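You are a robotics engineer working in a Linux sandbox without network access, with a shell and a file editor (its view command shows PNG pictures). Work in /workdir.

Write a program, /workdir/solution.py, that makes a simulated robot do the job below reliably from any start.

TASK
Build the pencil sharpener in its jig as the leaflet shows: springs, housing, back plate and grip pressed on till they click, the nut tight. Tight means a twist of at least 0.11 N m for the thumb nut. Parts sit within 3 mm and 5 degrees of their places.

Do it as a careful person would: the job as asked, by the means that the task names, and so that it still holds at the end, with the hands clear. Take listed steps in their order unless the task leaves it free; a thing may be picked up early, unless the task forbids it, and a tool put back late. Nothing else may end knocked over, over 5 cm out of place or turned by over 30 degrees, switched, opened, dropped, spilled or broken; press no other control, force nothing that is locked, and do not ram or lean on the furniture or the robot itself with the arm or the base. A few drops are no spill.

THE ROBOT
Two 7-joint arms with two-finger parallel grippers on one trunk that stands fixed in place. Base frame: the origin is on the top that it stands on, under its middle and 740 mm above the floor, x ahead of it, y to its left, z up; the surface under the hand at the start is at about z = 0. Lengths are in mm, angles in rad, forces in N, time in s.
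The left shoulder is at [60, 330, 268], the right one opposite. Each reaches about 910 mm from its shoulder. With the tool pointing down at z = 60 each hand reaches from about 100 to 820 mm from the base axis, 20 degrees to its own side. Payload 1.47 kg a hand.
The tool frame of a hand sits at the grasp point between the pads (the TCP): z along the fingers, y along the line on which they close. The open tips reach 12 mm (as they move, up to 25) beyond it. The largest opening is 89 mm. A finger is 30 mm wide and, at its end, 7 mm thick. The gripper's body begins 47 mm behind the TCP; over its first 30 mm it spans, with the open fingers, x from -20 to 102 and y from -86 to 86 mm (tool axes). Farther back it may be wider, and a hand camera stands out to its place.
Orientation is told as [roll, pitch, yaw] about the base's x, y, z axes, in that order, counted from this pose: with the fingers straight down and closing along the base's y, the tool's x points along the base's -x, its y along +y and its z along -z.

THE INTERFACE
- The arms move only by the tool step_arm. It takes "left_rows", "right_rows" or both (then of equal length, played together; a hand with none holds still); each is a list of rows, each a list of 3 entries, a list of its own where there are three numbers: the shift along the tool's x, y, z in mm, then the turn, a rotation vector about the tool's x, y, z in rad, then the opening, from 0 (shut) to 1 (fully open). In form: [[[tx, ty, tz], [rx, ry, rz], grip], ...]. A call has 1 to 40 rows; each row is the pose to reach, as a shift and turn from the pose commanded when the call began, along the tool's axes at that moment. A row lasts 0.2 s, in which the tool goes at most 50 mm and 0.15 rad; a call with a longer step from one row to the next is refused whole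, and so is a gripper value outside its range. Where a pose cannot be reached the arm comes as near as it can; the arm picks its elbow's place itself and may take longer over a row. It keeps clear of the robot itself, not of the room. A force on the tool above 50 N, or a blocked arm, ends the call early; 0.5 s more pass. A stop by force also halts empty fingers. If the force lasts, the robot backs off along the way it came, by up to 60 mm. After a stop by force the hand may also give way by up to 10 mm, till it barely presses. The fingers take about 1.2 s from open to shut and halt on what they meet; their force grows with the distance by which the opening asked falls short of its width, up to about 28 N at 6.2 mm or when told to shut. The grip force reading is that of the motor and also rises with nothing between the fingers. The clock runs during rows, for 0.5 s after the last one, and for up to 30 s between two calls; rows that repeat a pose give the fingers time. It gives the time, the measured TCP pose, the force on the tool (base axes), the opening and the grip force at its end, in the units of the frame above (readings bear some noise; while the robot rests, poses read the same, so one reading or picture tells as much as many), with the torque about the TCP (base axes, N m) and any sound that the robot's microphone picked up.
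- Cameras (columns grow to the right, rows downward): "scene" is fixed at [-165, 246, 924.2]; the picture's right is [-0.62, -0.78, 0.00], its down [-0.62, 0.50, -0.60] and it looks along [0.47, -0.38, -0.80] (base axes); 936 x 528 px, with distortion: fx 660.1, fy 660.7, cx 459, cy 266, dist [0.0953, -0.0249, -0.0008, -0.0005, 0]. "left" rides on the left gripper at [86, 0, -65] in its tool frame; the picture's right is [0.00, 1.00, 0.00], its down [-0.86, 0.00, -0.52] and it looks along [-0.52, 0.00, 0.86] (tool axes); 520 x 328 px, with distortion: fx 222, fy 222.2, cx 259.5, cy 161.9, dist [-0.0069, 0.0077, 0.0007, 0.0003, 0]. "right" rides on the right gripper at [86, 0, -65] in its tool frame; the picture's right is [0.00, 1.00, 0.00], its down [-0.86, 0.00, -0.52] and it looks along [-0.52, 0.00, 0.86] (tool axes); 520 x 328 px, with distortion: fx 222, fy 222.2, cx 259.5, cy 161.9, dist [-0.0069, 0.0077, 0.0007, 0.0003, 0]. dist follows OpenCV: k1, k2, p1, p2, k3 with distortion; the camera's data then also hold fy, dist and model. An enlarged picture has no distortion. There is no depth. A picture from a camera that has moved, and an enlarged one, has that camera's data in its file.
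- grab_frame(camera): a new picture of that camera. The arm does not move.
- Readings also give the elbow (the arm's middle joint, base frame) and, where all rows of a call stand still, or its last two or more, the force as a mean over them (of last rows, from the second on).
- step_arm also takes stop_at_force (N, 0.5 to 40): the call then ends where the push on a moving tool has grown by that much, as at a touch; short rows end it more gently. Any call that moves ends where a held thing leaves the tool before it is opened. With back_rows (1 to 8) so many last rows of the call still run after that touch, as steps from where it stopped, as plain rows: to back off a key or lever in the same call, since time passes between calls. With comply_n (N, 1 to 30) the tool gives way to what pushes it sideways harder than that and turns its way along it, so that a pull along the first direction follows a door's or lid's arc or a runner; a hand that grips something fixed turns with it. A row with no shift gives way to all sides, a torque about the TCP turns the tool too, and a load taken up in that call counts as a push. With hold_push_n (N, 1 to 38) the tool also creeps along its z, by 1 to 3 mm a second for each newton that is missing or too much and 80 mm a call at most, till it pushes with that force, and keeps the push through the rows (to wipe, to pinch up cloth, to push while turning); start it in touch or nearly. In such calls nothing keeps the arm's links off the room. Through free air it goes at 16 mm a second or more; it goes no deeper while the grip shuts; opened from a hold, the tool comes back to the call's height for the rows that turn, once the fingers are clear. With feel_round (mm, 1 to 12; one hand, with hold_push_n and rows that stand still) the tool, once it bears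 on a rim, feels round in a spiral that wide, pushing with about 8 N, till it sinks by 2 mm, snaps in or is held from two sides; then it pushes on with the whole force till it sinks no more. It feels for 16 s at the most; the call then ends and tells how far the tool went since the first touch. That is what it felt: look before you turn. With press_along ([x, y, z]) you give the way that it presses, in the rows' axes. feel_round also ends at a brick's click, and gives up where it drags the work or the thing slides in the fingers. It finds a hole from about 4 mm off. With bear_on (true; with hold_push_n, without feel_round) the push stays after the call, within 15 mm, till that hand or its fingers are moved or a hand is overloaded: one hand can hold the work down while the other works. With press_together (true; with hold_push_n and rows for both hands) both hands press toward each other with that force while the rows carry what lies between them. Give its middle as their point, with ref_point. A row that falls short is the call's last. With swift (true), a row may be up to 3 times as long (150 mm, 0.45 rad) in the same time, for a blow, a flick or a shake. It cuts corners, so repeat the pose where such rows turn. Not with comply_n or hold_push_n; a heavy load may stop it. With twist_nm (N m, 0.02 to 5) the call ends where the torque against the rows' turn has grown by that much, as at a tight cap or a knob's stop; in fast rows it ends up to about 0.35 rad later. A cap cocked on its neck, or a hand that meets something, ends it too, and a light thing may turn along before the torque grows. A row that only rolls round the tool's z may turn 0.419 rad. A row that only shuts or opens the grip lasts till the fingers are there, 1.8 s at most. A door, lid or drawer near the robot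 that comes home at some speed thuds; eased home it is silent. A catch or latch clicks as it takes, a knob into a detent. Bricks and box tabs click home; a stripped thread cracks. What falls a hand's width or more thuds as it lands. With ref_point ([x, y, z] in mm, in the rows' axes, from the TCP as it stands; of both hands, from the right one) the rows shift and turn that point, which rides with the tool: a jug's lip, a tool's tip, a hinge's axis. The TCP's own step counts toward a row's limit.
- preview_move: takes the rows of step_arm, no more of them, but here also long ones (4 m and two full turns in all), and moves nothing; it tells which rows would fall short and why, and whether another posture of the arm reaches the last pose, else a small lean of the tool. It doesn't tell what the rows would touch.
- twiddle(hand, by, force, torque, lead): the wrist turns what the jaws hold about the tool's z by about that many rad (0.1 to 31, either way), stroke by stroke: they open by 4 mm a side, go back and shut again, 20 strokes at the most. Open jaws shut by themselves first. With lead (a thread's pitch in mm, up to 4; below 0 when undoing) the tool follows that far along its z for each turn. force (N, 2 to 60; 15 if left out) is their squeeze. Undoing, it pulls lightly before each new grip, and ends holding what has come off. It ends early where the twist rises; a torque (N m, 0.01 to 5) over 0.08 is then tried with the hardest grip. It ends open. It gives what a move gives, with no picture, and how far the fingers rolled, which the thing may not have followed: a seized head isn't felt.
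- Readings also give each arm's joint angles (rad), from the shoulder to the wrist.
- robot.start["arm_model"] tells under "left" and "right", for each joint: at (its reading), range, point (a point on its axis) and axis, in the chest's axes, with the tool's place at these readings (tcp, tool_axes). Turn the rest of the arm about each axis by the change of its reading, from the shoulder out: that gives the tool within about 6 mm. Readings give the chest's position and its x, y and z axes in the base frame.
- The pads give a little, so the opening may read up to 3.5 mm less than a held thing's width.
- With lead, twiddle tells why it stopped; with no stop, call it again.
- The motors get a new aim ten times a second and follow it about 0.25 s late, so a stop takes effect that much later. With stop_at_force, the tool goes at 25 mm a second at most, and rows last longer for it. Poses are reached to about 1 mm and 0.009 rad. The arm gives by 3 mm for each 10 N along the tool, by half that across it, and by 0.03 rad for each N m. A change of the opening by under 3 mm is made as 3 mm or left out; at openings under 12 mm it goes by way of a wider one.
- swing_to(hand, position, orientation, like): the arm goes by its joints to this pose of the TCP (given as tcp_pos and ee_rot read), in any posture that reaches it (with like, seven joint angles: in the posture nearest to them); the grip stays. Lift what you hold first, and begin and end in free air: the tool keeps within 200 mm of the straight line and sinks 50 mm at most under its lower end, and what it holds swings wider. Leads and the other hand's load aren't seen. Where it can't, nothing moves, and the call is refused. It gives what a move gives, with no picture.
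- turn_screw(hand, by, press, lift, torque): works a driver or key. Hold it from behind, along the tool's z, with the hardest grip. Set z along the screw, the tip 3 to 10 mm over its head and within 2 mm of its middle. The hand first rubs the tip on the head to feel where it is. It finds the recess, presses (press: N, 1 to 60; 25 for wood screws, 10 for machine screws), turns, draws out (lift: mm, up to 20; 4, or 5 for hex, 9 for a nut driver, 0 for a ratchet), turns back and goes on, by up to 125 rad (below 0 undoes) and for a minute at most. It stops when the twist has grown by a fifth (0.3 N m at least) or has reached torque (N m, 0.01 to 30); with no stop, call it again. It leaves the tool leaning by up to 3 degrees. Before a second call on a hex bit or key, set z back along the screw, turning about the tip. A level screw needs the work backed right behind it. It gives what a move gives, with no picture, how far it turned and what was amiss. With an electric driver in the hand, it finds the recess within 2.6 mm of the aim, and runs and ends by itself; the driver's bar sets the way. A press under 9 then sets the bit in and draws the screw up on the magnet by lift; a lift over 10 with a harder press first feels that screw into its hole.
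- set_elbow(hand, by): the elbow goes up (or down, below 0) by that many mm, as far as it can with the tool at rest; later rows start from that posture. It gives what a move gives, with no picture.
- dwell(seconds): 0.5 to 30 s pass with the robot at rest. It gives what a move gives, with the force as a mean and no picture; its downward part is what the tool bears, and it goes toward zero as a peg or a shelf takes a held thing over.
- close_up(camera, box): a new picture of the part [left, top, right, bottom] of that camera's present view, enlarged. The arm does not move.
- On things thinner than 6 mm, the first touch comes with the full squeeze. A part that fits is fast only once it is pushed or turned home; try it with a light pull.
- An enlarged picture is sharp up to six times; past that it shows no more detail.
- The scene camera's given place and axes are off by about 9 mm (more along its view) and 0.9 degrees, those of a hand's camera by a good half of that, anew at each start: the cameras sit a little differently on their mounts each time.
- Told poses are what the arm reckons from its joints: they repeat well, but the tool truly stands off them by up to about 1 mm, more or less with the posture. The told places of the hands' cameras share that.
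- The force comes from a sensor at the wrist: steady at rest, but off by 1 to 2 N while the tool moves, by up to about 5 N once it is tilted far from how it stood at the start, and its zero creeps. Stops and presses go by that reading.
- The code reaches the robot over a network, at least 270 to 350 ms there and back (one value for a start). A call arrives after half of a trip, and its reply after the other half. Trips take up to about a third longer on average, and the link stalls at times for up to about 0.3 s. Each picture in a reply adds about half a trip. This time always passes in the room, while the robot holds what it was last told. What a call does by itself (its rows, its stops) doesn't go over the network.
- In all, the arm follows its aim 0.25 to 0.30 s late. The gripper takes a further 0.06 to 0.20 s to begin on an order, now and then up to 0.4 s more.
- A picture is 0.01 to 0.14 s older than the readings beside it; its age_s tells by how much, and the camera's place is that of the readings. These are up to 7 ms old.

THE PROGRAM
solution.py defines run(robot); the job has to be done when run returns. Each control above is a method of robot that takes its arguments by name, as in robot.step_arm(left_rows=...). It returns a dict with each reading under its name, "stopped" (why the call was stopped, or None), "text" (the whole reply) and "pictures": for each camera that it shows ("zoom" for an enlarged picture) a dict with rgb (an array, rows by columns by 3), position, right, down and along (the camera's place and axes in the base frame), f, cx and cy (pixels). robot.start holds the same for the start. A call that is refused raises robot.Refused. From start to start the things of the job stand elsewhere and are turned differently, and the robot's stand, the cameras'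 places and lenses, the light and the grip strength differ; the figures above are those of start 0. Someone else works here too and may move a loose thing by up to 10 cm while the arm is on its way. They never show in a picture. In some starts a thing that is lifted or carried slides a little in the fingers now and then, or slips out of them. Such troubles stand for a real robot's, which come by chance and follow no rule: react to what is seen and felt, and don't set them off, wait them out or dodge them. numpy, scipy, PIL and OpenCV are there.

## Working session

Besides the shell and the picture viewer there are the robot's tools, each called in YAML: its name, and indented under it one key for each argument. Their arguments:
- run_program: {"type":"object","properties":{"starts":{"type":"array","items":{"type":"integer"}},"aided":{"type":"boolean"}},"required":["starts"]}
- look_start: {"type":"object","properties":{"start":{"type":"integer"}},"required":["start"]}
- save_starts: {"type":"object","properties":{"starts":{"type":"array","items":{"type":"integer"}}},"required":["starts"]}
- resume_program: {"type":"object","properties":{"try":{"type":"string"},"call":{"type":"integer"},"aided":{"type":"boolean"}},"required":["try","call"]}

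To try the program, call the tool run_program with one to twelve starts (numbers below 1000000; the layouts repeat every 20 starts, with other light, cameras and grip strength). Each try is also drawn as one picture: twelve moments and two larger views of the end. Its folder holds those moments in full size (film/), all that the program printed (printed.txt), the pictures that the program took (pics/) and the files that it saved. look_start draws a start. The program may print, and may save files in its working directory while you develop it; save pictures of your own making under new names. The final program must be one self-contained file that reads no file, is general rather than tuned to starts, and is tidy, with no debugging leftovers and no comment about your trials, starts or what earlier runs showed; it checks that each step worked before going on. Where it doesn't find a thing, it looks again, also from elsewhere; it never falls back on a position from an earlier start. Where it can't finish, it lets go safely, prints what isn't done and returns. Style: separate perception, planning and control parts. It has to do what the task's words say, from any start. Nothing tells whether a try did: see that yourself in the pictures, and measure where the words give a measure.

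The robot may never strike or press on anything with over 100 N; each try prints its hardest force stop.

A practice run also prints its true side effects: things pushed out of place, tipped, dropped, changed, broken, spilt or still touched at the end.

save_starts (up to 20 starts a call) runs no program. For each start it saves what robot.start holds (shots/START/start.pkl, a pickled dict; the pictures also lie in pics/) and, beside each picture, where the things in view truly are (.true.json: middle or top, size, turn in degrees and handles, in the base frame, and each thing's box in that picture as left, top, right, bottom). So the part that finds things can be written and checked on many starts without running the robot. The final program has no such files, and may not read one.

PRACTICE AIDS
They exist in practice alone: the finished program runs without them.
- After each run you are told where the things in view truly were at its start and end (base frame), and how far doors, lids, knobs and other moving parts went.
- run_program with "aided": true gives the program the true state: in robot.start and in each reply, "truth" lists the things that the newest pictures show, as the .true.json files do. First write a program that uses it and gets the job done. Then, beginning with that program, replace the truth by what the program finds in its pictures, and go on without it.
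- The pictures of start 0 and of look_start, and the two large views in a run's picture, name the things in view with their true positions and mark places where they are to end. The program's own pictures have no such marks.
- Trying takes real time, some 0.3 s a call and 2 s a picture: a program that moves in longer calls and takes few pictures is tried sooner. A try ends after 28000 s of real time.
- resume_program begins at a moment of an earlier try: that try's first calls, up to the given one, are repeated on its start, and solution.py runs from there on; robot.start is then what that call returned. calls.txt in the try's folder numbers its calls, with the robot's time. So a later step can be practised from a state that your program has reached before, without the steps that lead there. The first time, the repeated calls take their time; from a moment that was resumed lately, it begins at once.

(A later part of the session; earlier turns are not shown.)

```bash
cd /workdir; awk '/== fit the spindle/,0' runs/058_start169/log.txt | cut -c1-200 | sed -n 1,175p
```

```text
== fit the spindle call 461 t 793.4 real 1111 cpu 106 pics 125
   approach right fit [248.33   0.08 136.11   1.64  -0.  ] w8 aside0.0 lean0.0 c0.4 t803.1
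  096 locate pegged block 0.76 [0.3 -0.4 -0.1|-0.000 -0.000 -0.001] True truth[0.4 0.6 5.8] yaw -81.0 tilt 0
  097 locate spindle 0.68 [0.2 0.0 -0.1|-0.000 -0.000 -0.003] True truth[ 0.1 -0.1 -0.2] yaw -81.0 tilt 0
  098 locate spindle 0.70 [-0.2 0.2 -0.2|-0.000 -0.000 0.002] True truth[-0.1 -0.3 -0. ] yaw -81.0 tilt 0
  099 locate_held spindle 0.71 (firm 0.71 loose 0.74) [0.1 0.0 -0.7|0.005 -0.000 0.008]  truth[0.1 0.2 0.3] yaw -81.0 tilt 0
  100 locate_held spindle 0.75 (firm 0.75 loose 0.76) [0.0 0.0 -0.7|0.004 0.001 0.000]  truth[-0.3  0.3  0.4] yaw -81.0 tilt 0
   grasp w 8.1 now 8.1 F[ 0.  -1.6 -0.3]
DROP B spindle [ 369.69 -201.45   79.55]
!! Setback in 'fit the spindle': dropped on purpose. call 477
   seek spindle 0.17 [ 325.61 -283.77]
   seek_fallen 101 spindle 0.41 at [ 360.35 -209.13    9.24] tilt 1.65 views 6 truth[-3.3 -3.2 -4.1] yaw -141.0 tilt 95
   approach right FETCH [312.83   0.51  73.11  -1.39   0.  ] w8 aside-13 lean0 c3.6 t875.9
  102 locate spindle 0.32 [-0.2 -2.2 -0.1|-0.023 0.001 0.002] True truth[-2.5 -2.3 -4.1] yaw -141.0 tilt 95
   # 498 step_arm touch  [332.4, -177.4, 30.4] t 879.6
!! Setback in 'fit the spindle': the fingers met something beside the spindle. call 498
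   seek spindle 0.17 [285.19 -79.3 ]
   seek_fallen 103 spindle 0.42 at [ 363.45 -205.85    9.79] tilt 1.67 views 6 truth[-0.8 -1.6  0.2] yaw -140.0 tilt 94
   approach right FETCH [311.93   0.57  66.51  -1.41   0.  ] w8 aside0 lean0 c7.6 t941.9
  104 locate spindle 0.48 [4.7 1.4 -1.3|0.019 -0.060 0.006] True truth[0.1 0.7 0.1] yaw -140.0 tilt 94
  105 locate spindle 0.56 [-0.3 -0.0 -0.1|-0.000 0.001 -0.000] True truth[-0.1  0.7  0.1] yaw -140.0 tilt 94
  106 locate_held spindle 0.62 (firm 0.62 loose 0.63) [-0.2 0.0 0.1|0.003 -0.022 -0.029]  truth[-0.1  0.5  0.3] yaw -141.0 tilt 95
  107 locate_held spindle 0.50 (firm 0.50 loose 0.51) [-0.2 -0.0 0.1|0.004 -0.023 -0.030]  truth[-0.1  0.5  0.3] yaw -141.0 tilt 94
   grasp w 7.8 now 7.8 F[-0.6 -1.3 -0.7]
  108 locate_held spindle 0.51 (firm 0.51 loose 0.52) [-0.2 -0.0 0.1|0.004 -0.023 -0.030]  truth[-0.2  0.5  0.3] yaw -141.0 tilt 94
   # 533 step_arm touch  [354.7, -119.7, 25.7] t 967.0
   set_down [361.92   0.62  60.7    0.83  -0.01]
   seek spindle 0.16 [ 321.98 -274.31]
   seek_fallen 109 spindle 0.49 at [365.17 -60.55   7.56] tilt 1.61 views 6 truth[-2.   0.6 -1.8] yaw -6.0 tilt 95
   approach right FETCH [306.18   0.39  66.43   1.03  -1.1 ] w8 aside-16 lean-1.1 c0.2 t1027.7
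  110 locate spindle 0.42 [-3.4 1.1 -0.3|0.009 0.026 -0.001] True truth[ 0.3 -0.2 -1.9] yaw -6.0 tilt 95
  111 locate spindle 0.40 [0.0 0.1 0.4|-0.000 -0.001 0.000] True truth[ 0.4  0.2 -2. ] yaw -6.0 tilt 95
  112 locate_held spindle 0.45 (firm 0.45 loose 0.51) [1.0 0.1 0.4|-0.003 0.021 0.003]  truth[ 0.2  0.2 -2.2] yaw -6.0 tilt 94
  113 locate_held spindle 0.50 (firm 0.50 loose 0.53) [0.7 -0.2 0.4|0.000 0.017 0.002]  truth[ 0.6  0.2 -2.1] yaw -6.0 tilt 95
   grasp w 7.8 now 7.8 F[-0.3 -0.7  0. ]
  114 locate_held spindle 0.58 (firm 0.58 loose 0.61) [0.6 0.0 0.3|-0.001 0.014 0.005]  truth[0.3 1.9 0.4] yaw 149.0 tilt 1
   LAPSE 569 [224.84   0.66 172.01  -2.54   0.53] -> [224.96   0.66 121.99  -2.55   0.53] at [225.98   0.66 162.9   -2.54   0.52] ['[0.0 -0.2 -0.0|0.001 0.003 -0.003]', '[-12.6 0.0 -21.6|0.001 0.003 -
   LAPSE 570 [224.96   0.66 162.9   -2.55   0.53] -> [224.96   0.66 121.99  -2.55   0.53] at [227.15   0.65 160.1   -2.54   0.52] ['[-8.0 0.1 -13.7|0.000 0.000 0.000]', '[-20.6 0.2 -35.4|0.000 -0.000 
   LAPSE 571 [224.96   0.66 160.1   -2.55   0.53] -> [224.96   0.66 121.99  -2.55   0.53] at [228.3    0.65 154.8   -2.53   0.52] ['[-6.6 0.1 -11.3|0.000 0.000 0.000]', '[-19.2 0.2 -32.9|0.000 0.000 0
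   SHORT [224.84   0.66 172.01  -2.54   0.53] -> [224.96   0.66 121.99  -2.55   0.53] at [228.3    0.65 154.8   -2.53   0.52] J [ 1.04 -2.02 -1.19  3.16 -1.07  1.5   2.96] time_s: 1065.0 left_tcp_pos:
!! Setback in 'fit the spindle': the spindle met something above its seat. call 571
   LAPSE 572 [224.96   0.66 154.8   -2.55   0.53] -> [224.96   0.66 170.44  -2.55   0.53] at [228.     0.65 170.7   -2.53   0.52] ['[7.9 -0.1 13.5|0.000 0.000 0.000]'] ['stop_at_force'] time_s: 1066.5
   LAPSE 573 [224.96   0.66 170.44  -2.55   0.53] -> [260.     0.66 170.44  -2.55   0.53] at [264.05   0.65 169.9   -2.53   0.52] ['[0.0 0.0 0.0|0.000 0.000 0.000]', '[12.5 -9.8 -7.3|0.002 -0.000 -0.0
  115 locate_held spindle 0.57 (firm 0.57 loose 0.59) [0.6 0.1 0.4|0.000 0.017 -0.003]  truth[1.4 1.5 0.2] yaw 148.0 tilt 1
   LAPSE 580 [224.96   0.66 172.08  -2.55   0.53] -> [225.05   0.66 121.9   -2.54   0.53] at [226.17   0.65 163.5   -2.53   0.53] ['[0.0 -0.1 -0.0|-0.001 -0.003 0.008]', '[-12.6 0.1 -21.7|-0.001 -0.00
   LAPSE 581 [225.05   0.66 163.5   -2.54   0.53] -> [225.05   0.66 121.9   -2.54   0.53] at [226.87   0.65 160.3   -2.53   0.53] ['[-8.4 0.2 -14.2|0.000 0.000 0.000]', '[-21.0 0.4 -35.9|0.000 -0.000 
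   LAPSE 582 [225.05   0.66 160.3   -2.54   0.53] -> [225.05   0.66 121.9   -2.54   0.53] at [228.54   0.65 154.7   -2.53   0.52] ['[-6.7 0.1 -11.5|0.000 0.000 0.000]', '[-19.4 0.4 -33.1|0.000 0.000 0
   SHORT [224.96   0.66 172.08  -2.55   0.53] -> [225.05   0.66 121.9   -2.54   0.53] at [228.54   0.65 154.7   -2.53   0.52] J [ 1.04 -2.02 -1.19  3.16 -1.08  1.5   2.95] time_s: 1081.6 left_tcp_pos:
!! Setback in 'fit the spindle': the spindle met something above its seat. call 582
   LAPSE 583 [225.05   0.66 154.7   -2.54   0.53] -> [225.05   0.66 170.29  -2.54   0.53] at [228.63   0.65 170.3   -2.53   0.52] ['[7.9 -0.2 13.5|0.000 0.000 0.000]'] ['stop_at_force'] time_s: 1083.2
   LAPSE 584 [225.05   0.66 170.29  -2.54   0.53] -> [260.     0.66 170.29  -2.54   0.53] at [264.31   0.65 170.3   -2.53   0.52] ['[0.0 0.0 0.0|0.000 0.000 0.000]', '[12.4 -9.9 -7.4|0.005 -0.000 -0.0
  116 locate_held spindle 0.57 (firm 0.57 loose 0.60) [0.6 0.2 0.5|-0.000 0.021 -0.008]  truth[0.4 2.2 0.5] yaw 149.0 tilt 1
   LAPSE 591 [225.05   0.66 172.    -2.54   0.53] -> [225.14   0.66 121.85  -2.53   0.53] at [226.13   0.65 164.6   -2.53   0.53] ['[0.0 -0.1 -0.0|0.000 -0.003 0.005]', '[-12.7 0.2 -21.7|0.000 -0.003 
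   LAPSE 592 [225.14   0.66 164.6   -2.53   0.53] -> [225.14   0.66 121.85  -2.53   0.53] at [227.09   0.65 161.8   -2.53   0.53] ['[-9.0 0.2 -15.2|-0.000 0.000 0.000]', '[-21.7 0.5 -36.8|-0.000 0.000
   LAPSE 593 [225.14   0.66 161.8   -2.53   0.53] -> [225.14   0.66 121.85  -2.53   0.53] at [228.71   0.65 155.6   -2.53   0.53] ['[-7.6 0.2 -12.8|-0.000 0.000 0.000]', '[-20.3 0.5 -34.4|-0.000 0.000
   SHORT [225.05   0.66 172.    -2.54   0.53] -> [225.14   0.66 121.85  -2.53   0.53] at [228.71   0.65 155.6   -2.53   0.53] J [ 1.03 -2.02 -1.19  3.16 -1.07  1.5   2.95] time_s: 1098.1 left_tcp_pos:
!! Setback in 'fit the spindle': the spindle met something above its seat. call 593
   LAPSE 594 [225.14   0.66 155.6   -2.53   0.53] -> [225.14   0.66 170.18  -2.53   0.53] at [228.18   0.65 170.6   -2.52   0.52] ['[7.4 -0.2 12.6|0.000 0.000 0.000]'] ['stop_at_force'] time_s: 1099.5
   LAPSE 595 [225.14   0.66 170.18  -2.53   0.53] -> [260.     0.66 170.18  -2.53   0.53] at [263.91   0.65 169.6   -2.52   0.52] ['[0.0 0.0 0.0|0.000 0.000 0.000]', '[12.3 -9.9 -7.4|0.005 -0.000 -0.0
  117 locate_held spindle 0.58 (firm 0.58 loose 0.60) [0.5 0.2 0.6|-0.000 0.021 -0.011]  truth[ 0.9  1.9 -0.2] yaw 149.0 tilt 1
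   LAPSE 602 [225.14   0.66 171.94  -2.53   0.53] -> [225.28   0.66 121.8   -2.53   0.53] at [226.54   0.66 164.4   -2.52   0.53] ['[0.1 -0.0 -0.1|0.000 -0.000 0.003]', '[-12.6 0.3 -21.7|0.000 -0.000 
   LAPSE 603 [225.28   0.66 164.4   -2.53   0.53] -> [225.28   0.66 121.8   -2.53   0.53] at [227.11   0.65 161.3   -2.52   0.52] ['[-8.9 0.2 -15.1|0.000 -0.000 -0.000]', '[-21.7 0.6 -36.7|0.000 -0.00
   LAPSE 604 [225.28   0.66 161.3   -2.53   0.53] -> [225.28   0.66 121.8   -2.53   0.53] at [228.96   0.65 154.8   -2.52   0.53] ['[-7.3 0.2 -12.4|0.000 0.000 -0.000]', '[-20.1 0.6 -34.0|0.000 -0.000
   SHORT [225.14   0.66 171.94  -2.53   0.53] -> [225.28   0.66 121.8   -2.53   0.53] at [228.96   0.65 154.8   -2.52   0.53] J [ 1.03 -2.02 -1.19  3.16 -1.08  1.5   2.94] time_s: 1114.6 left_tcp_pos:
!! Setback in 'fit the spindle': the spindle met something above its seat. call 604
   LAPSE 605 [225.28   0.66 154.8   -2.53   0.53] -> [225.28   0.66 170.06  -2.53   0.53] at [228.94   0.65 170.1   -2.52   0.52] ['[7.8 -0.2 13.1|0.000 0.000 0.000]'] ['stop_at_force'] time_s: 1116.1
   LAPSE 606 [225.28   0.66 170.06  -2.53   0.53] -> [260.     0.66 170.06  -2.53   0.53] at [263.88   0.65 169.4   -2.52   0.53] ['[0.0 0.0 0.0|0.000 0.000 0.000]', '[12.2 -9.9 -7.4|0.006 -0.000 -0.0
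  118 locate_held spindle 0.59 (firm 0.59 loose 0.61) [0.6 0.2 0.7|-0.000 0.027 -0.013]  truth[ 0.1  1.8 -0.1] yaw 150.0 tilt 1
   LAPSE 613 [225.28   0.66 171.9   -2.53   0.53] -> [225.27   0.66 121.69  -2.53   0.54] at [226.83   0.65 164.8   -2.52   0.54] ['[-0.0 -0.0 0.0|0.000 -0.006 0.003]', '[-12.8 0.3 -21.6|0.000 -0.006 
   LAPSE 614 [225.27   0.66 164.8   -2.53   0.54] -> [225.27   0.66 121.69  -2.53   0.54] at [227.29   0.65 161.9   -2.52   0.54] ['[-9.3 0.3 -15.4|0.000 0.000 -0.000]', '[-22.1 0.7 -37.0|-0.000 -0.00
   LAPSE 615 [225.27   0.66 161.9   -2.53   0.54] -> [225.27   0.66 121.69  -2.53   0.54] at [228.96   0.65 155.9   -2.52   0.53] ['[-7.8 0.2 -13.0|0.000 0.000 -0.000]', '[-20.7 0.6 -34.5|-0.000 0.000
   SHORT [225.28   0.66 171.9   -2.53   0.53] -> [225.27   0.66 121.69  -2.53   0.54] at [228.96   0.65 155.9   -2.52   0.53] J [ 1.02 -2.02 -1.19  3.16 -1.07  1.49  2.93] time_s: 1131.3 left_tcp_pos:
!! Setback in 'fit the spindle': the spindle met something above its seat. call 615
   LAPSE 616 [225.27   0.66 155.9   -2.53   0.54] -> [225.27   0.66 169.9   -2.53   0.54] at [229.06   0.65 170.3   -2.52   0.53] ['[7.2 -0.2 12.0|0.000 0.000 0.000]'] ['stop_at_force'] time_s: 1132.8
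   LAPSE 617 [225.27   0.66 169.9   -2.53   0.54] -> [260.     0.66 169.9   -2.53   0.54] at [264.58   0.65 168.8   -2.51   0.53] ['[0.0 0.0 0.0|0.000 0.000 0.000]', '[12.1 -10.0 -7.4|0.007 -0.000 -0.
  119 locate_held spindle 0.58 (firm 0.58 loose 0.61) [0.4 0.3 0.8|-0.000 0.026 -0.013]  truth[0.4 2.  0.6] yaw 150.0 tilt 1
   LAPSE 624 [225.27   0.66 171.79  -2.53   0.54] -> [225.43   0.66 121.7   -2.53   0.54] at [226.81   0.65 164.4   -2.52   0.54] ['[0.2 -0.0 -0.1|-0.000 0.001 -0.001]', '[-12.7 0.4 -21.6|-0.000 0.001
   LAPSE 625 [225.43   0.66 164.4   -2.53   0.54] -> [225.43   0.66 121.7   -2.53   0.54] at [227.73   0.65 162.    -2.52   0.54] ['[-9.1 0.3 -15.2|0.000 0.000 -0.000]', '[-21.9 0.7 -36.7|0.000 0.000 
   LAPSE 626 [225.43   0.66 162.    -2.53   0.54] -> [225.43   0.66 121.7   -2.53   0.54] at [227.94   0.65 158.8   -2.52   0.53] ['[-7.8 0.2 -13.1|0.000 0.000 0.000]', '[-20.7 0.6 -34.6|0.000 0.000 -
   SHORT [225.27   0.66 171.79  -2.53   0.54] -> [225.43   0.66 121.7   -2.53   0.54] at [227.94   0.65 158.8   -2.52   0.53] J [ 1.03 -2.02 -1.16  3.16 -1.05  1.49  2.93] time_s: 1148.0 left_tcp_pos:
!! Setback in 'fit the spindle': the spindle met something above its seat. call 626
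   LAPSE 628 [225.43   0.66 169.83  -2.53   0.54] -> [260.     0.66 169.83  -2.53   0.54] at [263.36   0.65 168.9   -2.51   0.53] ['[0.0 0.0 0.0|0.000 0.000 0.000]', '[12.1 -9.9 -7.4|0.007 -0.000 -0.0
  120 locate_held spindle 0.58 (firm 0.58 loose 0.60) [0.4 0.2 0.8|-0.000 0.029 -0.012]  truth[0.4 1.8 0.1] yaw 150.0 tilt 1
   LAPSE 635 [225.43   0.66 171.8   -2.53   0.54] -> [225.44   0.66 121.66  -2.53   0.54] at [226.65   0.65 164.9   -2.53   0.54] ['[0.0 0.0 -0.0|0.000 -0.003 -0.001]', '[-12.8 0.4 -21.5|0.000 -0.003 
   LAPSE 636 [225.44   0.66 164.9   -2.53   0.54] -> [225.44   0.66 121.66  -2.53   0.54] at [227.71   0.65 162.2   -2.52   0.54] ['[-9.4 0.3 -15.6|0.000 0.000 -0.000]', '[-22.3 0.6 -37.1|0.000 0.000 
   LAPSE 637 [225.44   0.66 162.2   -2.53   0.54] -> [225.44   0.66 121.66  -2.53   0.54] at [228.35   0.65 158.7   -2.52   0.53] ['[-8.0 0.2 -13.3|0.000 0.000 -0.000]', '[-20.9 0.6 -34.7|0.000 0.000 
   SHORT [225.43   0.66 171.8   -2.53   0.54] -> [225.44   0.66 121.66  -2.53   0.54] at [228.35   0.65 158.7   -2.52   0.53] J [ 1.02 -2.02 -1.17  3.16 -1.05  1.49  2.93] time_s: 1164.4 left_tcp_pos:
!! Setback in 'fit the spindle': the spindle met something above its seat. call 637
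   LAPSE 638 [225.44   0.66 158.7   -2.53   0.54] -> [225.44   0.66 169.74  -2.53   0.54] at [228.54   0.65 169.7   -2.52   0.53] ['[5.7 -0.2 9.5|0.000 0.000 0.000]'] ['stop_at_force'] time_s: 1165.7 
   LAPSE 639 [225.44   0.66 169.74  -2.53   0.54] -> [260.     0.66 169.74  -2.53   0.54] at [263.95   0.65 168.8   -2.52   0.53] ['[0.0 0.0 0.0|0.000 0.000 0.000]', '[12.1 -9.9 -7.4|0.006 -0.000 -0.0
  121 locate_held spindle 0.59 (firm 0.59 loose 0.60) [0.4 0.3 0.9|0.000 0.032 -0.012]  truth[0.4 1.4 0. ] yaw 150.0 tilt 1
   LAPSE 646 [225.44   0.66 171.76  -2.53   0.54] -> [225.46   0.66 121.57  -2.53   0.54] at [227.11   0.65 164.9   -2.53   0.54] ['[0.0 -0.0 -0.0|-0.000 -0.003 -0.000]', '[-12.9 0.4 -21.5|-0.000 -0.0
   LAPSE 647 [225.46   0.66 164.9   -2.53   0.54] -> [225.46   0.66 121.57  -2.53   0.54] at [228.33   0.65 162.5   -2.53   0.54] ['[-9.4 0.3 -15.6|-0.000 0.000 0.000]', '[-22.4 0.6 -37.1|-0.000 -0.00
   LAPSE 648 [225.46   0.66 162.5   -2.53   0.54] -> [225.46   0.66 121.57  -2.53   0.54] at [228.38   0.65 158.9   -2.52   0.54] ['[-8.2 0.2 -13.5|-0.000 0.000 0.000]', '[-21.2 0.6 -35.0|-0.000 0.000
   SHORT [225.44   0.66 171.76  -2.53   0.54] -> [225.46   0.66 121.57  -2.53   0.54] at [228.38   0.65 158.9   -2.52   0.54] J [ 1.02 -2.02 -1.17  3.16 -1.05  1.49  2.93] time_s: 1180.6 left_tcp_pos:
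!! Setback in 'fit the spindle': the spindle met something above its seat. call 648
   LAPSE 649 [225.46   0.66 158.9   -2.53   0.54] -> [225.46   0.66 169.61  -2.53   0.54] at [228.34   0.65 169.7   -2.52   0.54] ['[5.5 -0.2 9.2|0.000 0.000 0.000]'] ['stop_at_force'] time_s: 1182.0 
  122 locate_held spindle 0.58 (firm 0.58 loose 0.60) [0.6 0.2 0.9|-0.000 0.036 -0.011]  truth[1.1 2.2 0.3] yaw 150.0 tilt 1
   LAPSE 651 [225.46   0.66 169.61  -2.53   0.54] -> [260.     0.66 169.61  -2.53   0.54] at [263.47   0.65 168.9   -2.52   0.54] ['[0.0 0.0 0.0|0.000 0.000 0.000]', '[12.0 -9.9 -7.5|0.006 -0.000 -0.0
   # 657 step_arm touch  [337.5, -238.3, 72.8] t 1198.2
   set_down [291.15   0.32 107.8   -2.19   0.55]
!! Stopped: can't fit the spindle call 663
== end call 663 t 1206.8 real 1744 cpu 199 pics 167
```

```bash
cd /workdir; cat src/38_world.py; grep -n "SPINDLE" src/15_parts.py | cut -c1-220
```

```text
class World:
    """Where the things stand, which parts are still on their pegs, and which are in the jig."""

    AREA = np.array([(-280, -580), (220, 520)])
    ROOM_ENDS = (350, 540)
    SEEN, SEATED = 0.3, 0.4

    def __init__(self, bases):
        self.stand = [(TRUNK, flat())] + [(ARM_BASE, flat(*base)) for base in bases]
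        self.poses, self.last_seen, self.pegged, self.fitted = {}, {}, list(PEGS), []
        self.table, self.touched = np.zeros((0, 2)), set()

    @property
    def frame(self):
        """The jig's frame, or a place ahead of the robot as long as the jig isn't found."""
        return self.poses.get(JIG, flat(280))

    @property
    def top(self):
        """The height of what is built so far."""
        return max(self.poses[part][2, 3] + part.shape.height for part in [JIG, *self.fitted])

    def holds(self, skeleton):
        """Whether an arm keeps well off the walls beyond the table, or at least no nearer to them than its shoulder."""
        points = apply(inverse(self.frame), skeleton)[:, :2]
        return bool((points < np.maximum(self.ROOM_ENDS, points[0] + 20)).all())

    def bodies(self, *without):
        return [(thing.shape, pose) for thing, pose in self.poses.items() if thing not in without]

    def around(self, pose, *without):
        """The bodies that may hide something at this place."""
        return [(shape, at) for shape, at in self.stand + self.bodies(LEAFLET, *without) if distance(at, pose) < shape.radius + 140]

    def members(self, thing):
        """The thing itself and what sits fast on it."""
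        riders = {BLOCK: self.pegged, JIG: [part for part in self.fitted if part not in TURNING]}
        return [thing] + riders.get(thing, [])

    def shape(self, thing):
        """A thing's shape with all that sits fast on it."""
        if thing is BLOCK:
            return joined([(BLOCK.shape, flat())] + [(part.shape, PEGS[part]) for part in self.pegged])
        if thing is JIG and self.fitted:
            return joined([(part.shape, inverse(self.frame) @ self.poses[part]) for part in self.members(JIG)])
        return thing.shape

    def holder(self, part):
        return BLOCK if part in self.pegged else part

    def loose(self):
        """The things that stand on the table by themselves, the largest first."""
        things = [BLOCK] + [part for part in STEPS if part not in self.pegged + self.fitted]
        return sorted(things, key=lambda thing: -len(thing.shape.tops) * thing.shape.spacing ** 2)

    def put(self, thing, pose):
        """Notes where a thing is; what is on the block or in the jig goes with it."""
        if thing is BLOCK:
            self.poses.update({part: pose @ PEGS[part] for part in self.pegged})
        if thing is JIG:
            self.poses.update({part: pose @ inverse(self.frame) @ self.poses[part] for part in self.fitted})
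        self.poses[thing] = self.last_seen[thing] = pose
        if abs(pose[2, 3]) < 3:
            self.table = np.r_[self.table, apply(pose, thing.shape.corners[::3])[:, :2]]

    def forget(self, thing):
        for member in self.members(thing):
            self.poses.pop(member, None)

    def lift(self, part):
        """Notes that a part is in a hand."""
        self.forget(part)
        self.pegged = [other for other in self.pegged if other is not part]

    def foreseen(self, part):
        """The world as it will be when this part's turn has come."""
        later = copy(self)
        later.fitted = STEPS[:STEPS.index(part)]
        later.poses = {**self.poses, **{other: self.frame @ other.seat for other in later.fitted}}
        return later

    def cells(self):
        """Points all over the part of the table where things may stand."""
        return apply(self.frame, at_height(grid(*self.AREA, 25), 0))

    def open_table(self, view):
        """The mask of the pixels that show the part of the table where things may be."""
        points = apply(inverse(self.frame), view.onto_plane(np.indices(view.size).T, 0))[..., :2]
        inside = ((points > self.AREA[0]) & (points < self.AREA[1])).all(-1)
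        return inside * view.free_of(self.stand + self.bodies(JIG, BLOCK, *STEPS))

    def seek(self, thing, views):
        """The best fit for a thing that stands somewhere on the table."""
        cells = self.cells()[:, :2]
        fit = search(views, self.shape(thing), thing.turns, cells.min(0), cells.max(0), self.stand + self.bodies())
        return replace(fit, pose=thing.shape.on_table(fit.pose))

    def seek_fallen(self, part, views, place=None):
        """The best fit for a part that may also lie on its side, or on the things near a place."""
        known = self.bodies(LEAFLET)
        strays = [StrayEdges(view, self.open_table(view), known) for view in views]
        tops = np.vstack([apply(pose, shape.tops) for shape, pose in known])
        tops = [] if place is None else tops[np.linalg.norm(tops[:, :2] - place[:2, 3], axis=1) < 110, 2]
        return best_of([self.seek(part, views), *(search_fallen(strays, part, levels, known) for levels in ([0], tops) if len(levels))])

    def shows(self, thing, fit):
        """Whether a fit from near by is good enough to tell that a thing is there.  The clear drawer hardly shows when it lies."""
        return fit.score > (self.SEEN / 2.5 if thing is DRAWER and tilt_of(fit.pose) > 0.3 else self.SEEN)

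    def review(self, views):
        """Forgets the loose things that these views don't show where they were."""
        for thing in self.loose():
            if thing in self.poses:
                shape, pose = self.shape(thing), self.poses[thing]
                others = self.around(pose, *self.members(thing))
                if share_in_view(views, shape, pose, others) > 0.8:
                    fit = examine(views, shape, pose, thing.turns, others)
                    if fit.score < 0.8 * thing.sure or distance(fit.pose, pose) > 6:
                        self.forget(thing)

    def locate(self, thing, views, doubt):
        """Measures a thing's place from near by, given how far off it may be; tells whether it is there.

        The ring gear's heading is easily mistaken from afar.
        """
        shape, pose = self.shape(thing), self.poses[thing]
        spread = (doubt, doubt, 0.1, 1e-4, 1e-4, 1e-4 if thing.turns == ROUND and tilt_of(pose) < 0.1 else 0.03 * doubt)
        widths = (2.5, 1.5, 0.8, 0.4, 0.2, 0.2)[0 if doubt > 2 else 1:]
        others = self.around(pose, *self.members(thing))
        fit = refine(views, shape, pose, spread, others, widths, flat(*pose[:3, 3]))
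        if thing is RING and fit.score < thing.sure:
            turned_round = find_heading(views, shape, fit.pose, (1, 1, 0.1, 1e-4, 1e-4, 0.1), others)
            fit = turned_round if turned_round.score > fit.score + 0.1 else fit
        if fit.score > self.SEEN:
            self.put(thing, fit.pose)
        return self.shows(thing, fit)

    def locate_jig(self, views, extra):
        others = extra + [(part.shape, self.poses[part]) for part in self.fitted if part in TURNING]
        fit = refine(views, self.shape(JIG), self.frame, (0.7, 0.7, 0.3, 1e-4, 1e-4, 0.003), others, (0.8, 0.4, 0.2, 0.2))
        if fit.score > self.SEEN:
            self.put(JIG, upright(fit.pose))

    def locate_fitted(self, part, views, extra):
        """Measures how a part sits in the jig.  The spindle leans in its bush and turns by itself."""
        pose = self.poses[part]
        others = extra + self.around(pose, part)
        if part is SPINDLE:
            fit, *turned = (refine(views, part.shape, pose @ flat(yaw=turn), (0.4, 0.4, 0.05, 0.015, 0.015, 0.1), others,
                                   (1.2, 0.8, 0.4, 0.2, 0.15), pivot=pose @ flat(z=10)) for turn in (0, -0.25, 0.25))
            fit = best_of(turned) if best_of(turned).score > fit.score + 0.02 else fit
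        else:
            spread = (0.5, 0.5, 0.05, 1e-4, 1e-4, 1e-4 if part.turns == ROUND else 0.03)
            fit = refine(views, part.shape, pose, spread, others, (0.8, 0.4, 0.2, 0.2))
        if fit.score > 0.9 * part.sure:
            self.poses[part] = fit.pose
        if part is SPINDLE and ROLLER in self.fitted:
            self.poses[ROLLER] = self.target(ROLLER, SPINDLE, 28)

    def seated(self, part, views):
        """Whether the views show a part in its seat."""
        pose = self.poses[part]
        spread = (1, 1, 0.3, 0.015, 0.03 if part is CRANK else 0.015, 1e-4 if part.turns == ROUND else 0.05)
        fit = refine(views, part.shape, pose, spread, self.around(pose, part))
        if fit.score < self.SEATED or distance(fit.pose, pose) > 2.2:
            return False
        if part not in (CRANK, NUT):
            self.locate_fitted(part, views, [])
        return True

    def locate_spindle(self, views):
        """Finds which way the spindle's arm points; gives the angle from its place."""
        pose = self.poses[SPINDLE]
        fit = find_heading(views, SPINDLE.shape, pose, (0.5, 0.5, 0.3, 0.015, 0.015, 0.1), self.around(pose, SPINDLE))
        self.poses[SPINDLE] = pose @ flat(yaw=yaw_of(fit.pose) - yaw_of(pose))
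        return wrap(yaw_of(fit.pose) - yaw_of(self.frame @ SPINDLE.seat))

    def locate_crank(self, views):
        """Finds which way the crank points; gives the angle from its place, or None."""
        seat = self.frame @ CRANK.seat
        shape = joined([(CRANK.shape, flat())] + [(GRIP.shape, inverse(CRANK.seat) @ GRIP.seat)] * (GRIP in self.fitted))
        fit = find_heading(views, shape, seat, (0.5, 0.5, 0.3, 0.005, 0.03, 0.1), self.around(seat, CRANK, GRIP))
        if fit.score < self.SEEN:
            return None
        self.poses[CRANK] = flat(*fit.pose[:2, 3], seat[2, 3], yaw_of(fit.pose))
        self.poses.update({part: self.poses[CRANK] @ inverse(CRANK.seat) @ part.seat for part in (NUT, GRIP) if part in self.fitted})
        return wrap(yaw_of(fit.pose) - yaw_of(seat))

    def locate_held(self, part, grasp, held, views):
        """A part's pose in the hand's frame, and whether it has slid from how it was held.

        It slides in the plane of the pads, and any way but down takes more proof.
        """
        hand = views[0].hand
        pose, pivot = hand @ held, hand @ flat(-grasp.aside, 0, 6 - finger_reach(grasp.width))
        others, twist = self.around(pose, part), 1e-4 if part.turns == ROUND else 0.1
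        firm = refine(views, part.shape, pose, (1, 1, 0.2, 0.003, 0.01, twist if part is SPINDLE else twist / 5), others, pivot=pivot)

        def slides(shifts, drops, tips):
            return [shifted(pivot @ flat(x) @ leaning(tip) @ inverse(pivot) @ pose, dz=-drop) for x, drop, tip in product(shifts, drops, tips)]

        def credit(fit):
            shift = apply(fit.pose, part.shape.middle) - apply(pose, part.shape.middle)
            below_pads = apply(inverse(hand) @ fit.pose, part.shape.corners)[:, 2].max() < -finger_reach(grasp.width) - 3
            return fit.score - below_pads - 0.06 - np.clip(0.02 * (np.hypot(*shift[:2]) + max(0.0, shift[2])), 0.02, 0.2)

        guesses = slides([0], (0, 5), (0, -0.2, 0.2))
        if firm.score < 0.5:
            guesses += likeliest(views, part.shape, slides((-6, 0, 6), range(0, 36, 5), np.linspace(-0.9, 0.9, 13)), others, 6)
        loose = max((refine(views, part.shape, guess, (3, 1, 3, 0.003, 0.12, twist), others, (2, 1.2, 0.8, 0.4, 0.2, 0.2), pivot)
                     for guess in guesses), key=credit)
        slid = credit(loose) > firm.score
        fit = loose if slid else firm
        return replace(fit, pose=inverse(hand) @ fit.pose), slid

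    def target(self, part, base, height):
        """Where a part has to go, judged by the part that it meets on its way down from that height."""
        seat = self.frame @ part.seat
        met, last = (self.poses[other] @ inverse(other.seat) @ part.seat for other in (base, part.halts[-1][1]))
        turns_with_it = part.turns != ROUND and part.halts[-1][1].turns != ROUND
        return flat(*apply(met, (0, 0, height / 2))[:2], seat[2, 3], yaw_of(last if turns_with_it else seat))


331:SPINDLE = Part("spindle", spindle_shape(), 1, flat(0, 0, 34.5, np.pi), [(14, BUSH)], grasps(0, 0, 46, 8, 0),
333:ROLLER = Part("roller", roller_shape(), ROUND, flat(-ROLLER_ORBIT, 0, 49.5), [(29, SPINDLE)], grasps(0, 0, 20, 12),
339:BACK = Part("back plate", back_plate_shape(), 1, flat(0, 0, 79.5), [(41, SPINDLE), (7, HOUSING)], grasps(-22, 0, 4.5, 58),
341:COLLAR = Part("collar", sleeve_shape(9, 8, 4.85, "black"), ROUND, flat(0, 0, 90.5), [(32, SPINDLE)], grasps(0, 0, 2, 18, ways=4),
343:CRANK = Part("crank", crank_shape(), 1, flat(0, 0, 99.5), [(23, SPINDLE)], grasps(-8, 0, 2, 18),
345:NUT = Part("thumb nut", nut_shape(), ROUND, flat(0, 0, 107.5), [(15, SPINDLE)], grasps(0, 0, 5, 24, ways=4),
349:STEPS = [CHUCK, FRONT, *SPRINGS, BUSH, DRAWER, SPINDLE, ROLLER, RING, HOUSING, BACK, COLLAR, CRANK, NUT, GRIP]
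350:PEGS = {SPINDLE: flat(-70, 0, 2), ROLLER: flat(-15, 0, 12), SPRINGS[0]: flat(30, 0, 12), SPRINGS[1]: flat(75, 0, 12)}
351:TURNING = [SPINDLE, ROLLER, CRANK, NUT, GRIP]
```

```bash
cd /workdir; cat src/15_parts.py
```

```text
BODY = (-82, 30, -29, 29)
BODY_CORNERS = (4.4, 13.5)
RODS = [(16.5, 16.5), (-16.5, -16.5)]
POSTS = [(-16.5, 16.5), (16.5, -16.5)]
ROLLER_ORBIT, CRANK_LENGTH = 10.5, 46.0


def jig_shape():
    shape = Shape(1.2)
    shape.box(-96, 54, -45, 45, 0, 10, "dark", corners=(4, 4), bevel=0.9)
    shape.box(-85.5, -29.5, -34, 34, 10, 22.5, "grey")
    shape.guide(-29.5, -23.5, -20, 20, 10, 15.5, "grey", 1.0, 1.5)
    for side in (1, -1):
        shape.box(-38, -14, side * 45, side * 67, 0, 3, "dark")
        shape.guide(6, 22, side * 23.5, side * 35.5, 10, 22.5, "grey", 1.0, 1.5)
        shape.guide(23.5, 29.5, side * 16, side * 22, 10, 15.5, "grey", 1.0, 1.5)
        for x0, x1, y0, y1 in ((-78, -66, 29.5, 35.5), (6, 18, 29.5, 35.5), (-88.5, -82.5, 12, 24), (30.5, 34.5, 16, 22)):
            shape.guide(x0, x1, side * y0, side * y1, 10, 28, "brass", 1.0, 2.0)
    return shape


def block_shape():
    shape = Shape(1.5)
    shape.box(-100, 100, -25, 25, 0, 12, "wood", corners=(4.4, 4.4), bevel=0.5)
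    return shape


def chuck_shape():
    shape = Shape(1.0)
    shape.box(-23, 23, -23, 23, 0, 12, "brass", corners=(7.5, 7.5), bevel=0.7, holes=[circle(0, 0, 5.5)])
    shape.arc(0, 0, 11.5, 5.5, side=-1)
    for side, (x, y) in zip((1, -1), RODS):
        shape.pin(x, y, 2.5, 12, 46, "steel", 1.5)
        shape.box(23, 40, side * 5, side * 13, 0, 10, "cream", bevel=1, weight=0.5)
    return shape


def front_plate_shape():
    shape = Shape(1.0)
    window, bores = (-75.5, -32.5, -23.5, 23.5), [(0, 0, 4.55)] + [(x, y, 3.1) for x, y in RODS]
    shape.box(*BODY, 0, 8, "teal", BODY_CORNERS, [rectangle(*window)] + [circle(*bore) for bore in bores], bevel=0.5)
    for z in (0, 8):
        shape.rim(*window, z, side=-1)
        for x, y, r in bores:
            shape.arc(x, y, z, r, side=-1)
    shape.cylinder(0, 0, 11, 8, 12.5, "teal", bore=8.4)
    for x, y in POSTS:
        shape.cylinder(x, y, 4, 8, 48, "teal")
        shape.pin(x, y, 2, 48, 58, "teal", 1.2)
    for lip in ((-21, 9, 24, 25.6), (-21, 9, -25.6, -24), (25, 26.6, -9, 9), (-78.6, -77, -9, 9)):
        shape.box(*lip, 8, 12, "teal", bevel=0.6, weight=0.4)
    return shape


def spring_shape():
    shape = Shape(0.5)
    shape.cylinder(0, 0, 5, 0.6, 20, "steel", weight=0.4, foot=1)
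    shape.cylinder(0, 0, 5, 20, 29, "black")
    return shape


def drawer_shape():
    shape = Shape(1.0)
    shape.solid(rectangle(-21, 21, -23, 23), 0, 54, "clear", clear=True)
    for z, inset, weight in ((2, 0, 1.0), (52, 0, 0.7), (54, 1, 0.7)):
        shape.rim(inset - 21, 21 - inset, inset - 23, 23 - inset, z, weight=weight)
    shape.uprights(-21, 21, -23, 23, 2, 52, weight=0.6)
    for side in (1, -1):
        shape.line((21, side * 20, 3), (21, side * 20, 51), (1, 0, 0))
        shape.line((side * 20, -22, 0), (side * 20, 22, 0), (side, 0, 0))
    shape.solid(rectangle(12.1, 16.3, -19.8, 19.8), 54, 54.1, "red")
    shape.rim(12.1, 16.3, -19.8, 19.8, 54.1, weight=2)
    return shape


def sleeve_shape(radius, height, bore, colour):
    shape = Shape(0.5)
    shape.cylinder(0, 0, radius, 0, height, colour, bore=bore, bevel=0.4)
    return shape


def spindle_shape():
    shape = Shape(0.5)
    shape.cylinder(0, 0, 3.5, 2, 10, "steel")
    shape.cylinder(0, 0, 8, 10, 15, "steel")
    shape.box(6.5, 14.8, -4.5, 4.5, 10.5, 14.3, "steel")
    shape.pin(ROLLER_ORBIT, 0, 2, 14.3, 40, "steel", 1.2)
    shape.cylinder(0, 0, 4, 15, 65, "steel")
    shape.box(-2.8, 2.8, -2.8, 2.8, 65, 71, "steel", weight=2, foot=1)
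    shape.pin(0, 0, 2.5, 72, 84, "steel", 1.5, taper=1)
    return shape


def roller_shape():
    shape = Shape(0.5)
    shape.cylinder(0, 0, 6, 0, 22, "steel", weight=0.4)
    shape.solid(circle(0, 0, 5), 22, 28, "brass", [circle(0, 0, 2.3)])
    shape.arc(0, 0, 28, 2.3, side=-1, weight=3)
    return shape


def ring_gear_shape():
    shape = Shape(0.8)
    shape.solid(circle(0, 0, 21), 0, 8, "cream", [circle(0, 0, 15.5)])
    shape.flanks(0, 0, 21, 0, 8)
    for z, weight in ((0, 0.5), (8, 1.0)):
        shape.arc(0, 0, z, 21, weight=weight)
    for x, y in POSTS:
        shape.cylinder(x, y, 4.7, 0, 8, "cream", bore=2.4, weight=2)
    return shape


def housing_shape():
    shape = Shape(1.5)
    inside, corners = (-79, 27, -26, 26), (1.4, 10.5)
    shape.box(*BODY, 0, 52, "red", BODY_CORNERS, [rectangle(*inside, corners)])
    for z in (0, 52):
        shape.rim(*inside, z, corners, side=-1)
    return shape


def back_plate_shape():
    shape = Shape(1.2)
    shape.box(*BODY, 3, 11, "teal", BODY_CORNERS, [circle(0, 0, 4.6)], bevel=0.6)
    shape.arc(0, 0, 11, 4.6, side=-1, weight=2)
    return shape


def crank_shape():
    shape = Shape(0.6)
    taper = np.arcsin((9 - 6) / CRANK_LENGTH)
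    ends = [(0, 9, -np.pi / 2 - taper, np.pi + 2 * taper), (-CRANK_LENGTH, 6, np.pi / 2 + taper, np.pi - 2 * taper)]
    outline = [(x + r * np.cos(a), r * np.sin(a)) for x, r, start, sweep in ends for a in start + np.linspace(0, sweep, 12)]
    shape.solid(np.array(outline), 0, 8, "steel", [rectangle(-3.2, 3.2, -3.2, 3.2)])
    for z in (0, 8):
        for x, r, start, sweep in ends:
            shape.arc(x, 0, z, r, start, sweep)
        shape.line((*outline[11], z), (*outline[12], z), (0, 1, 0.5))
        shape.line((*outline[23], z), (*outline[0], z), (0, -1, 0.5))
    for x, r, _, _ in ends:
        shape.flanks(x, 0, r, 0, 8)
    shape.rim(-3.2, 3.2, -3.2, 3.2, 8, side=-1, weight=2.5)
    shape.pin(-CRANK_LENGTH, 0, 2.5, 8, 24, "steel", 1.5)
    return shape


def grip_shape():
    shape = Shape(0.5)
    shape.cylinder(0, 0, 7.6, 0, 16.7, "cream", foot=1)
    for r, high in ((8.6, 20), (6.5, 25)):
        shape.solid(circle(0, 0, r), 19, high, "cream")
        shape.arc(0, 0, high, r)
    return shape


def nut_shape():
    shape = Shape(0.6)
    shape.cylinder(0, 0, 12, 4, 13, "brass", weight=0.5)
    shape.arc(0, 0, 13, 2.8, side=-1, weight=3)
    shape.solid(circle(0, 0, 6.8), 0, 4, "brass", [circle(0, 0, 2.8)])
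    shape.arc(0, 0, 0, 6.8)
    shape.arc(0, 0, 0, 2.8, side=-1, weight=2)
    return shape


def leaflet_shape():
    """A white sheet on a board that leans back towards x."""
    shape = Shape(4.0)
    foot, top, half = np.array([-97.5, 0, 5]), np.array([52, 0, 263]), np.array([0, 210, 0])
    for side, end in ((-1, foot), (1, top)):
        shape.line(foot + side * half, top + side * half, (0, side, 0))
        shape.line(end - half, end + half, side * unit(top - foot))
    stairs = np.linspace(foot, top, 21)
    for (x0, _, z0), (x1, _, z1) in zip(stairs, stairs[1:]):
        shape.solid(rectangle(x0, x1 + 4, -210, 210), z0 - 5, z1, "white", clear=True)
    return shape


def arm_base_shape():
    shape = Shape(2.0)
    shape.solid(circle(0, 0, 63), 0, 10, "white")
    for low, high in ((0, 30), (30, 60), (60, 100), (100, 150), (150, 210)):
        shape.solid(circle(0, 0, 47), low, high, "white")
    shape.solid(circle(0, 0, 60), 210, 320, "white")
    return shape


def trunk_shape():
    shape = Shape(2.0)
    for low, high in ((0, 20), (20, 60)):
        shape.solid(circle(0, 0, 50), low, high, "dark")
    shape.solid(rectangle(-50, 75, -25, 25), 85, 118, "dark")
    shape.solid(circle(-75, 0, 36), 85, 125, "dark")
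    for low in range(120, 720, 40):
        shape.solid(circle(-0.3 * (low - 100), 0, 25), low, low + 40, "dark")
    return shape


FULL_OPENING = 88.8
PAD_HALF_WIDTH = 16.0
TOOL_AXES = np.array([-1.0, 1.0, -1.0])


def finger_reach(opening):
    """How far the tips lie beyond the TCP; the fingers swing on links."""
    return float(np.sqrt(55 ** 2 - (opening / 2 - 8.93) ** 2) - 30.04)


def finger_boxes(opening):
    """The fingers as boxes (x0, x1, y0, y1, z0) in the hand's frame."""
    tip, gap = -finger_reach(opening), opening / 2
    finger = [(-16, 16, gap, gap + 7, tip), (-8, 8, gap + 7, gap + 14, tip + 8), (-18, 18, gap, gap + 30, tip + 41),
              (-20, 20, gap, gap + 42, tip + 55), (-9, 9, gap, gap + 52, tip + 61)]
    return finger + [(x0, x1, -y1, -y0, z) for x0, x1, y0, y1, z in finger]


def hand_boxes(opening):
    body = [(-24, 24, -53, 53, 48), (-38, 38, -53, 53, 75), (0, 64, -22, 22, 80), (-48, 48, -48, 48, 130)]
    return finger_boxes(opening) + body + [(-104, 0, -40, 40, 67), (-122, 0, -40, 40, 84)]


def fingers_shape(opening):
    """What the fingers hide from the hand's own camera."""
    shape = Shape()
    for x0, x1, y0, y1, z in finger_boxes(opening):
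        shape.solid(rectangle(x0, x1, y0, y1), z, 80, "black")
    return shape


@dataclass
class Grasp:
    """Where the fingers take a part: a spot on it, the height of the tips, its width there and the hand's heading.

    aside puts the spot that far towards the camera's edge of the pads.  The hand leans about the lower corners of its tips.
    gape is how much wider than the part the fingers are opened.  All this is told in the part's frame, or in one set in it.
    """
    x: float
    y: float
    tip: float
    width: float
    yaw: float
    aside: float = 0.0
    lean: float = 0.0
    gape: float = 12.0
    frame: np.ndarray = field(default_factory=flat)

    @property
    def hand(self):
        """The hand's pose in the part's frame."""
        edge = np.copysign(PAD_HALF_WIDTH, self.lean)
        corner = flat(self.x, self.y, self.tip, self.yaw) @ flat(self.aside - edge) @ leaning(self.lean)
        return self.frame @ corner @ flat(edge, 0, finger_reach(self.width))

    @property
    def opening(self):
        return min(self.width + self.gape, FULL_OPENING)

    @property
    def squeeze(self):
        """The opening asked for to hold the part: enough for the full force, but not to catch a slipping part by a pin."""
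        return self.width - 10 if self.width >= 24 else 0.0


def grasps(x, y, tip, width, yaw=np.pi, ways=2, aside=0.0):
    return [Grasp(x, y, tip, width, yaw + i * 2 * np.pi / ways, aside) for i in range(ways)]


@dataclass(eq=False)
class Part:
    """A thing on the table, and for the sharpener's parts how it is taken and fitted.

    turns: in how many ways it looks the same when turned.  seat: its place in the jig's frame.
    halts: the heights above the seat at which it is lined up, each with the part that it has to meet.
    grasps: how it is held to be fitted, best first.  handles: how else it may be held to be moved.
    rest: the height above the seat at which it comes to a stop, or is let go if the fingers have no room lower down.
    leeway: how much higher it may stop and still count as in.
    peek: how far the hand stands back along its x at a halt, so that the part doesn't hide what it has to meet.
    touch: the force at which its last descent is stopped.
    sure: the score from which on a search counts as having found it.  sure_fallen: the same for a close look after a fall.
    leans: between which angles the hand may lean as it puts the part down.
    """
    name: str
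    shape: Shape
    turns: int = 1
    seat: np.ndarray = None
    halts: list = ()
    grasps: list = ()
    handles: list = ()
    rest: float = 0.0
    leeway: float = 1.4
    slides_home: bool = False
    clicks: bool = False
    peek: float = 0.0
    touch: float = 5.0
    sure: float = 0.55
    sure_fallen: float = 0.6
    leans: tuple = (-1.2, 0.7)

    @property
    def waists(self):
        """Where it is taken when it has fallen over; a round part near the top of its widest stretch."""
        if self.turns == ROUND:
            top = max(self.shape.prisms, key=lambda prism: (prism.corner_max[0], prism.high)).high
            return grasps(0, 0, top - 5, self.grasps[0].width, ways=12)
        return [replace(grasp, tip=grasp.tip + 10) for grasp in (*self.handles, *self.grasps)]

    def stance(self, held):
        """How it is set down by a hand that holds it so and has no heading: as near to upright as the hand can lean."""
        x, y, z = held[:3, :3] @ self.shape.rests[:, 2, :3].T
        leans = np.arctan2(x, z)
        too_far = (np.abs(y) > 0.35) | (leans != leans.clip(*self.leans))
        costs = 10 * too_far - self.shape.rests[:, 2, 2] + (np.abs(y) + np.abs(leans)) / 10
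        return self.shape.on_table(leaning(leans[costs.argmin()]) @ held)


CRANK_SAG = 0.16
TRUNK, ARM_BASE = trunk_shape(), arm_base_shape()
JIG = Part("jig", jig_shape(), seat=flat(), sure=0.22)
BLOCK = Part("pegged block", block_shape())
LEAFLET = Part("leaflet", leaflet_shape())
CHUCK = Part("chuck", chuck_shape(), 1, flat(0, 0, 10), [(21, JIG)], grasps(-11.75, 0, 3, 46),
             grasps(*RODS[0], 20, 5, ways=12) + grasps(*RODS[1], 20, 5, ways=12))
FRONT = Part("front plate", front_plate_shape(), 1, flat(0, 0, 22.5), [(38, JIG)], grasps(-20, 0, 2, 58),
             grasps(*POSTS[0], 28, 8, ways=12) + grasps(*POSTS[1], 28, 8, ways=12))
SPRINGS = [Part(f"spring {i + 1}", spring_shape(), ROUND, flat(x, y, 30.5), [(30, CHUCK)], grasps(0, 0, 20, 10, 0.75 * np.pi),
                rest=2.2, clicks=True) for i, (x, y) in enumerate(RODS)]
BUSH = Part("bush", sleeve_shape(8, 14, 4.05, "brass"), ROUND, flat(0, 0, 30.5), [(48, FRONT), (8, FRONT)],
            grasps(0, 0, 8, 16, 1.25 * np.pi, aside=12.7), grasps(0, 0, 2, 16, ways=1), rest=1.5, slides_home=True, touch=1.5)
DRAWER = Part("drawer", drawer_shape(), 1, flat(-54, 0, 22.5), [(16, FRONT)], grasps(0, 0, 32, 46),
              grasps(0, 0, 32, 42, np.pi / 2), sure=0.42, sure_fallen=0.4)
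SPINDLE = Part("spindle", spindle_shape(), 1, flat(0, 0, 34.5, np.pi), [(14, BUSH)], grasps(0, 0, 46, 8, 0),
               grasps(0, 0, 50, 8, ways=12), leeway=6, sure_fallen=0.4, leans=(-0.4, 0.7))
ROLLER = Part("roller", roller_shape(), ROUND, flat(-ROLLER_ORBIT, 0, 49.5), [(29, SPINDLE)], grasps(0, 0, 20, 12),
              rest=13, slides_home=True, peek=3)
RING = Part("ring gear", ring_gear_shape(), 2, flat(0, 0, 70.5), [(14, FRONT)], grasps(0, 0, 2, 42, 0.75 * np.pi),
            [Grasp(0, 0, 1.5, 42, 0.75 * np.pi + turn) for turn in (0, -0.3, 0.3, -0.55, 0.55)] + [Grasp(0, 0, 1.5, 56, np.pi / 4)])
HOUSING = Part("housing", housing_shape(), 1, flat(0, 0, 30.5), [(56, FRONT), (8, FRONT)], grasps(-26, 0, 36, 58),
               grasps(-80.5, 0, 36, 3, np.pi / 2) + grasps(28.5, 0, 36, 3, np.pi / 2), rest=1.4, clicks=True)
BACK = Part("back plate", back_plate_shape(), 1, flat(0, 0, 79.5), [(41, SPINDLE), (7, HOUSING)], grasps(-22, 0, 4.5, 58),
            rest=0.7, clicks=True)
COLLAR = Part("collar", sleeve_shape(9, 8, 4.85, "black"), ROUND, flat(0, 0, 90.5), [(32, SPINDLE)], grasps(0, 0, 2, 18, ways=4),
              grasps(0, 0, 0.6, 18, ways=1), peek=8)
CRANK = Part("crank", crank_shape(), 1, flat(0, 0, 99.5), [(23, SPINDLE)], grasps(-8, 0, 2, 18),
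             grasps(-CRANK_LENGTH, 0, 10, 5, ways=24), peek=8)
NUT = Part("thumb nut", nut_shape(), ROUND, flat(0, 0, 107.5), [(15, SPINDLE)], grasps(0, 0, 5, 24, ways=4),
           grasps(0, 0, 0.8, 24, ways=1), rest=5, peek=12, touch=3)
GRIP = Part("grip", grip_shape(), ROUND, flat(-CRANK_LENGTH, 0, 107.5), [(20, CRANK)], grasps(0, 0, 10, 17, ways=4),
            rest=0.9, clicks=True, peek=6, sure=0.38)
STEPS = [CHUCK, FRONT, *SPRINGS, BUSH, DRAWER, SPINDLE, ROLLER, RING, HOUSING, BACK, COLLAR, CRANK, NUT, GRIP]
PEGS = {SPINDLE: flat(-70, 0, 2), ROLLER: flat(-15, 0, 12), SPRINGS[0]: flat(30, 0, 12), SPRINGS[1]: flat(75, 0, 12)}
TURNING = [SPINDLE, ROLLER, CRANK, NUT, GRIP]
```

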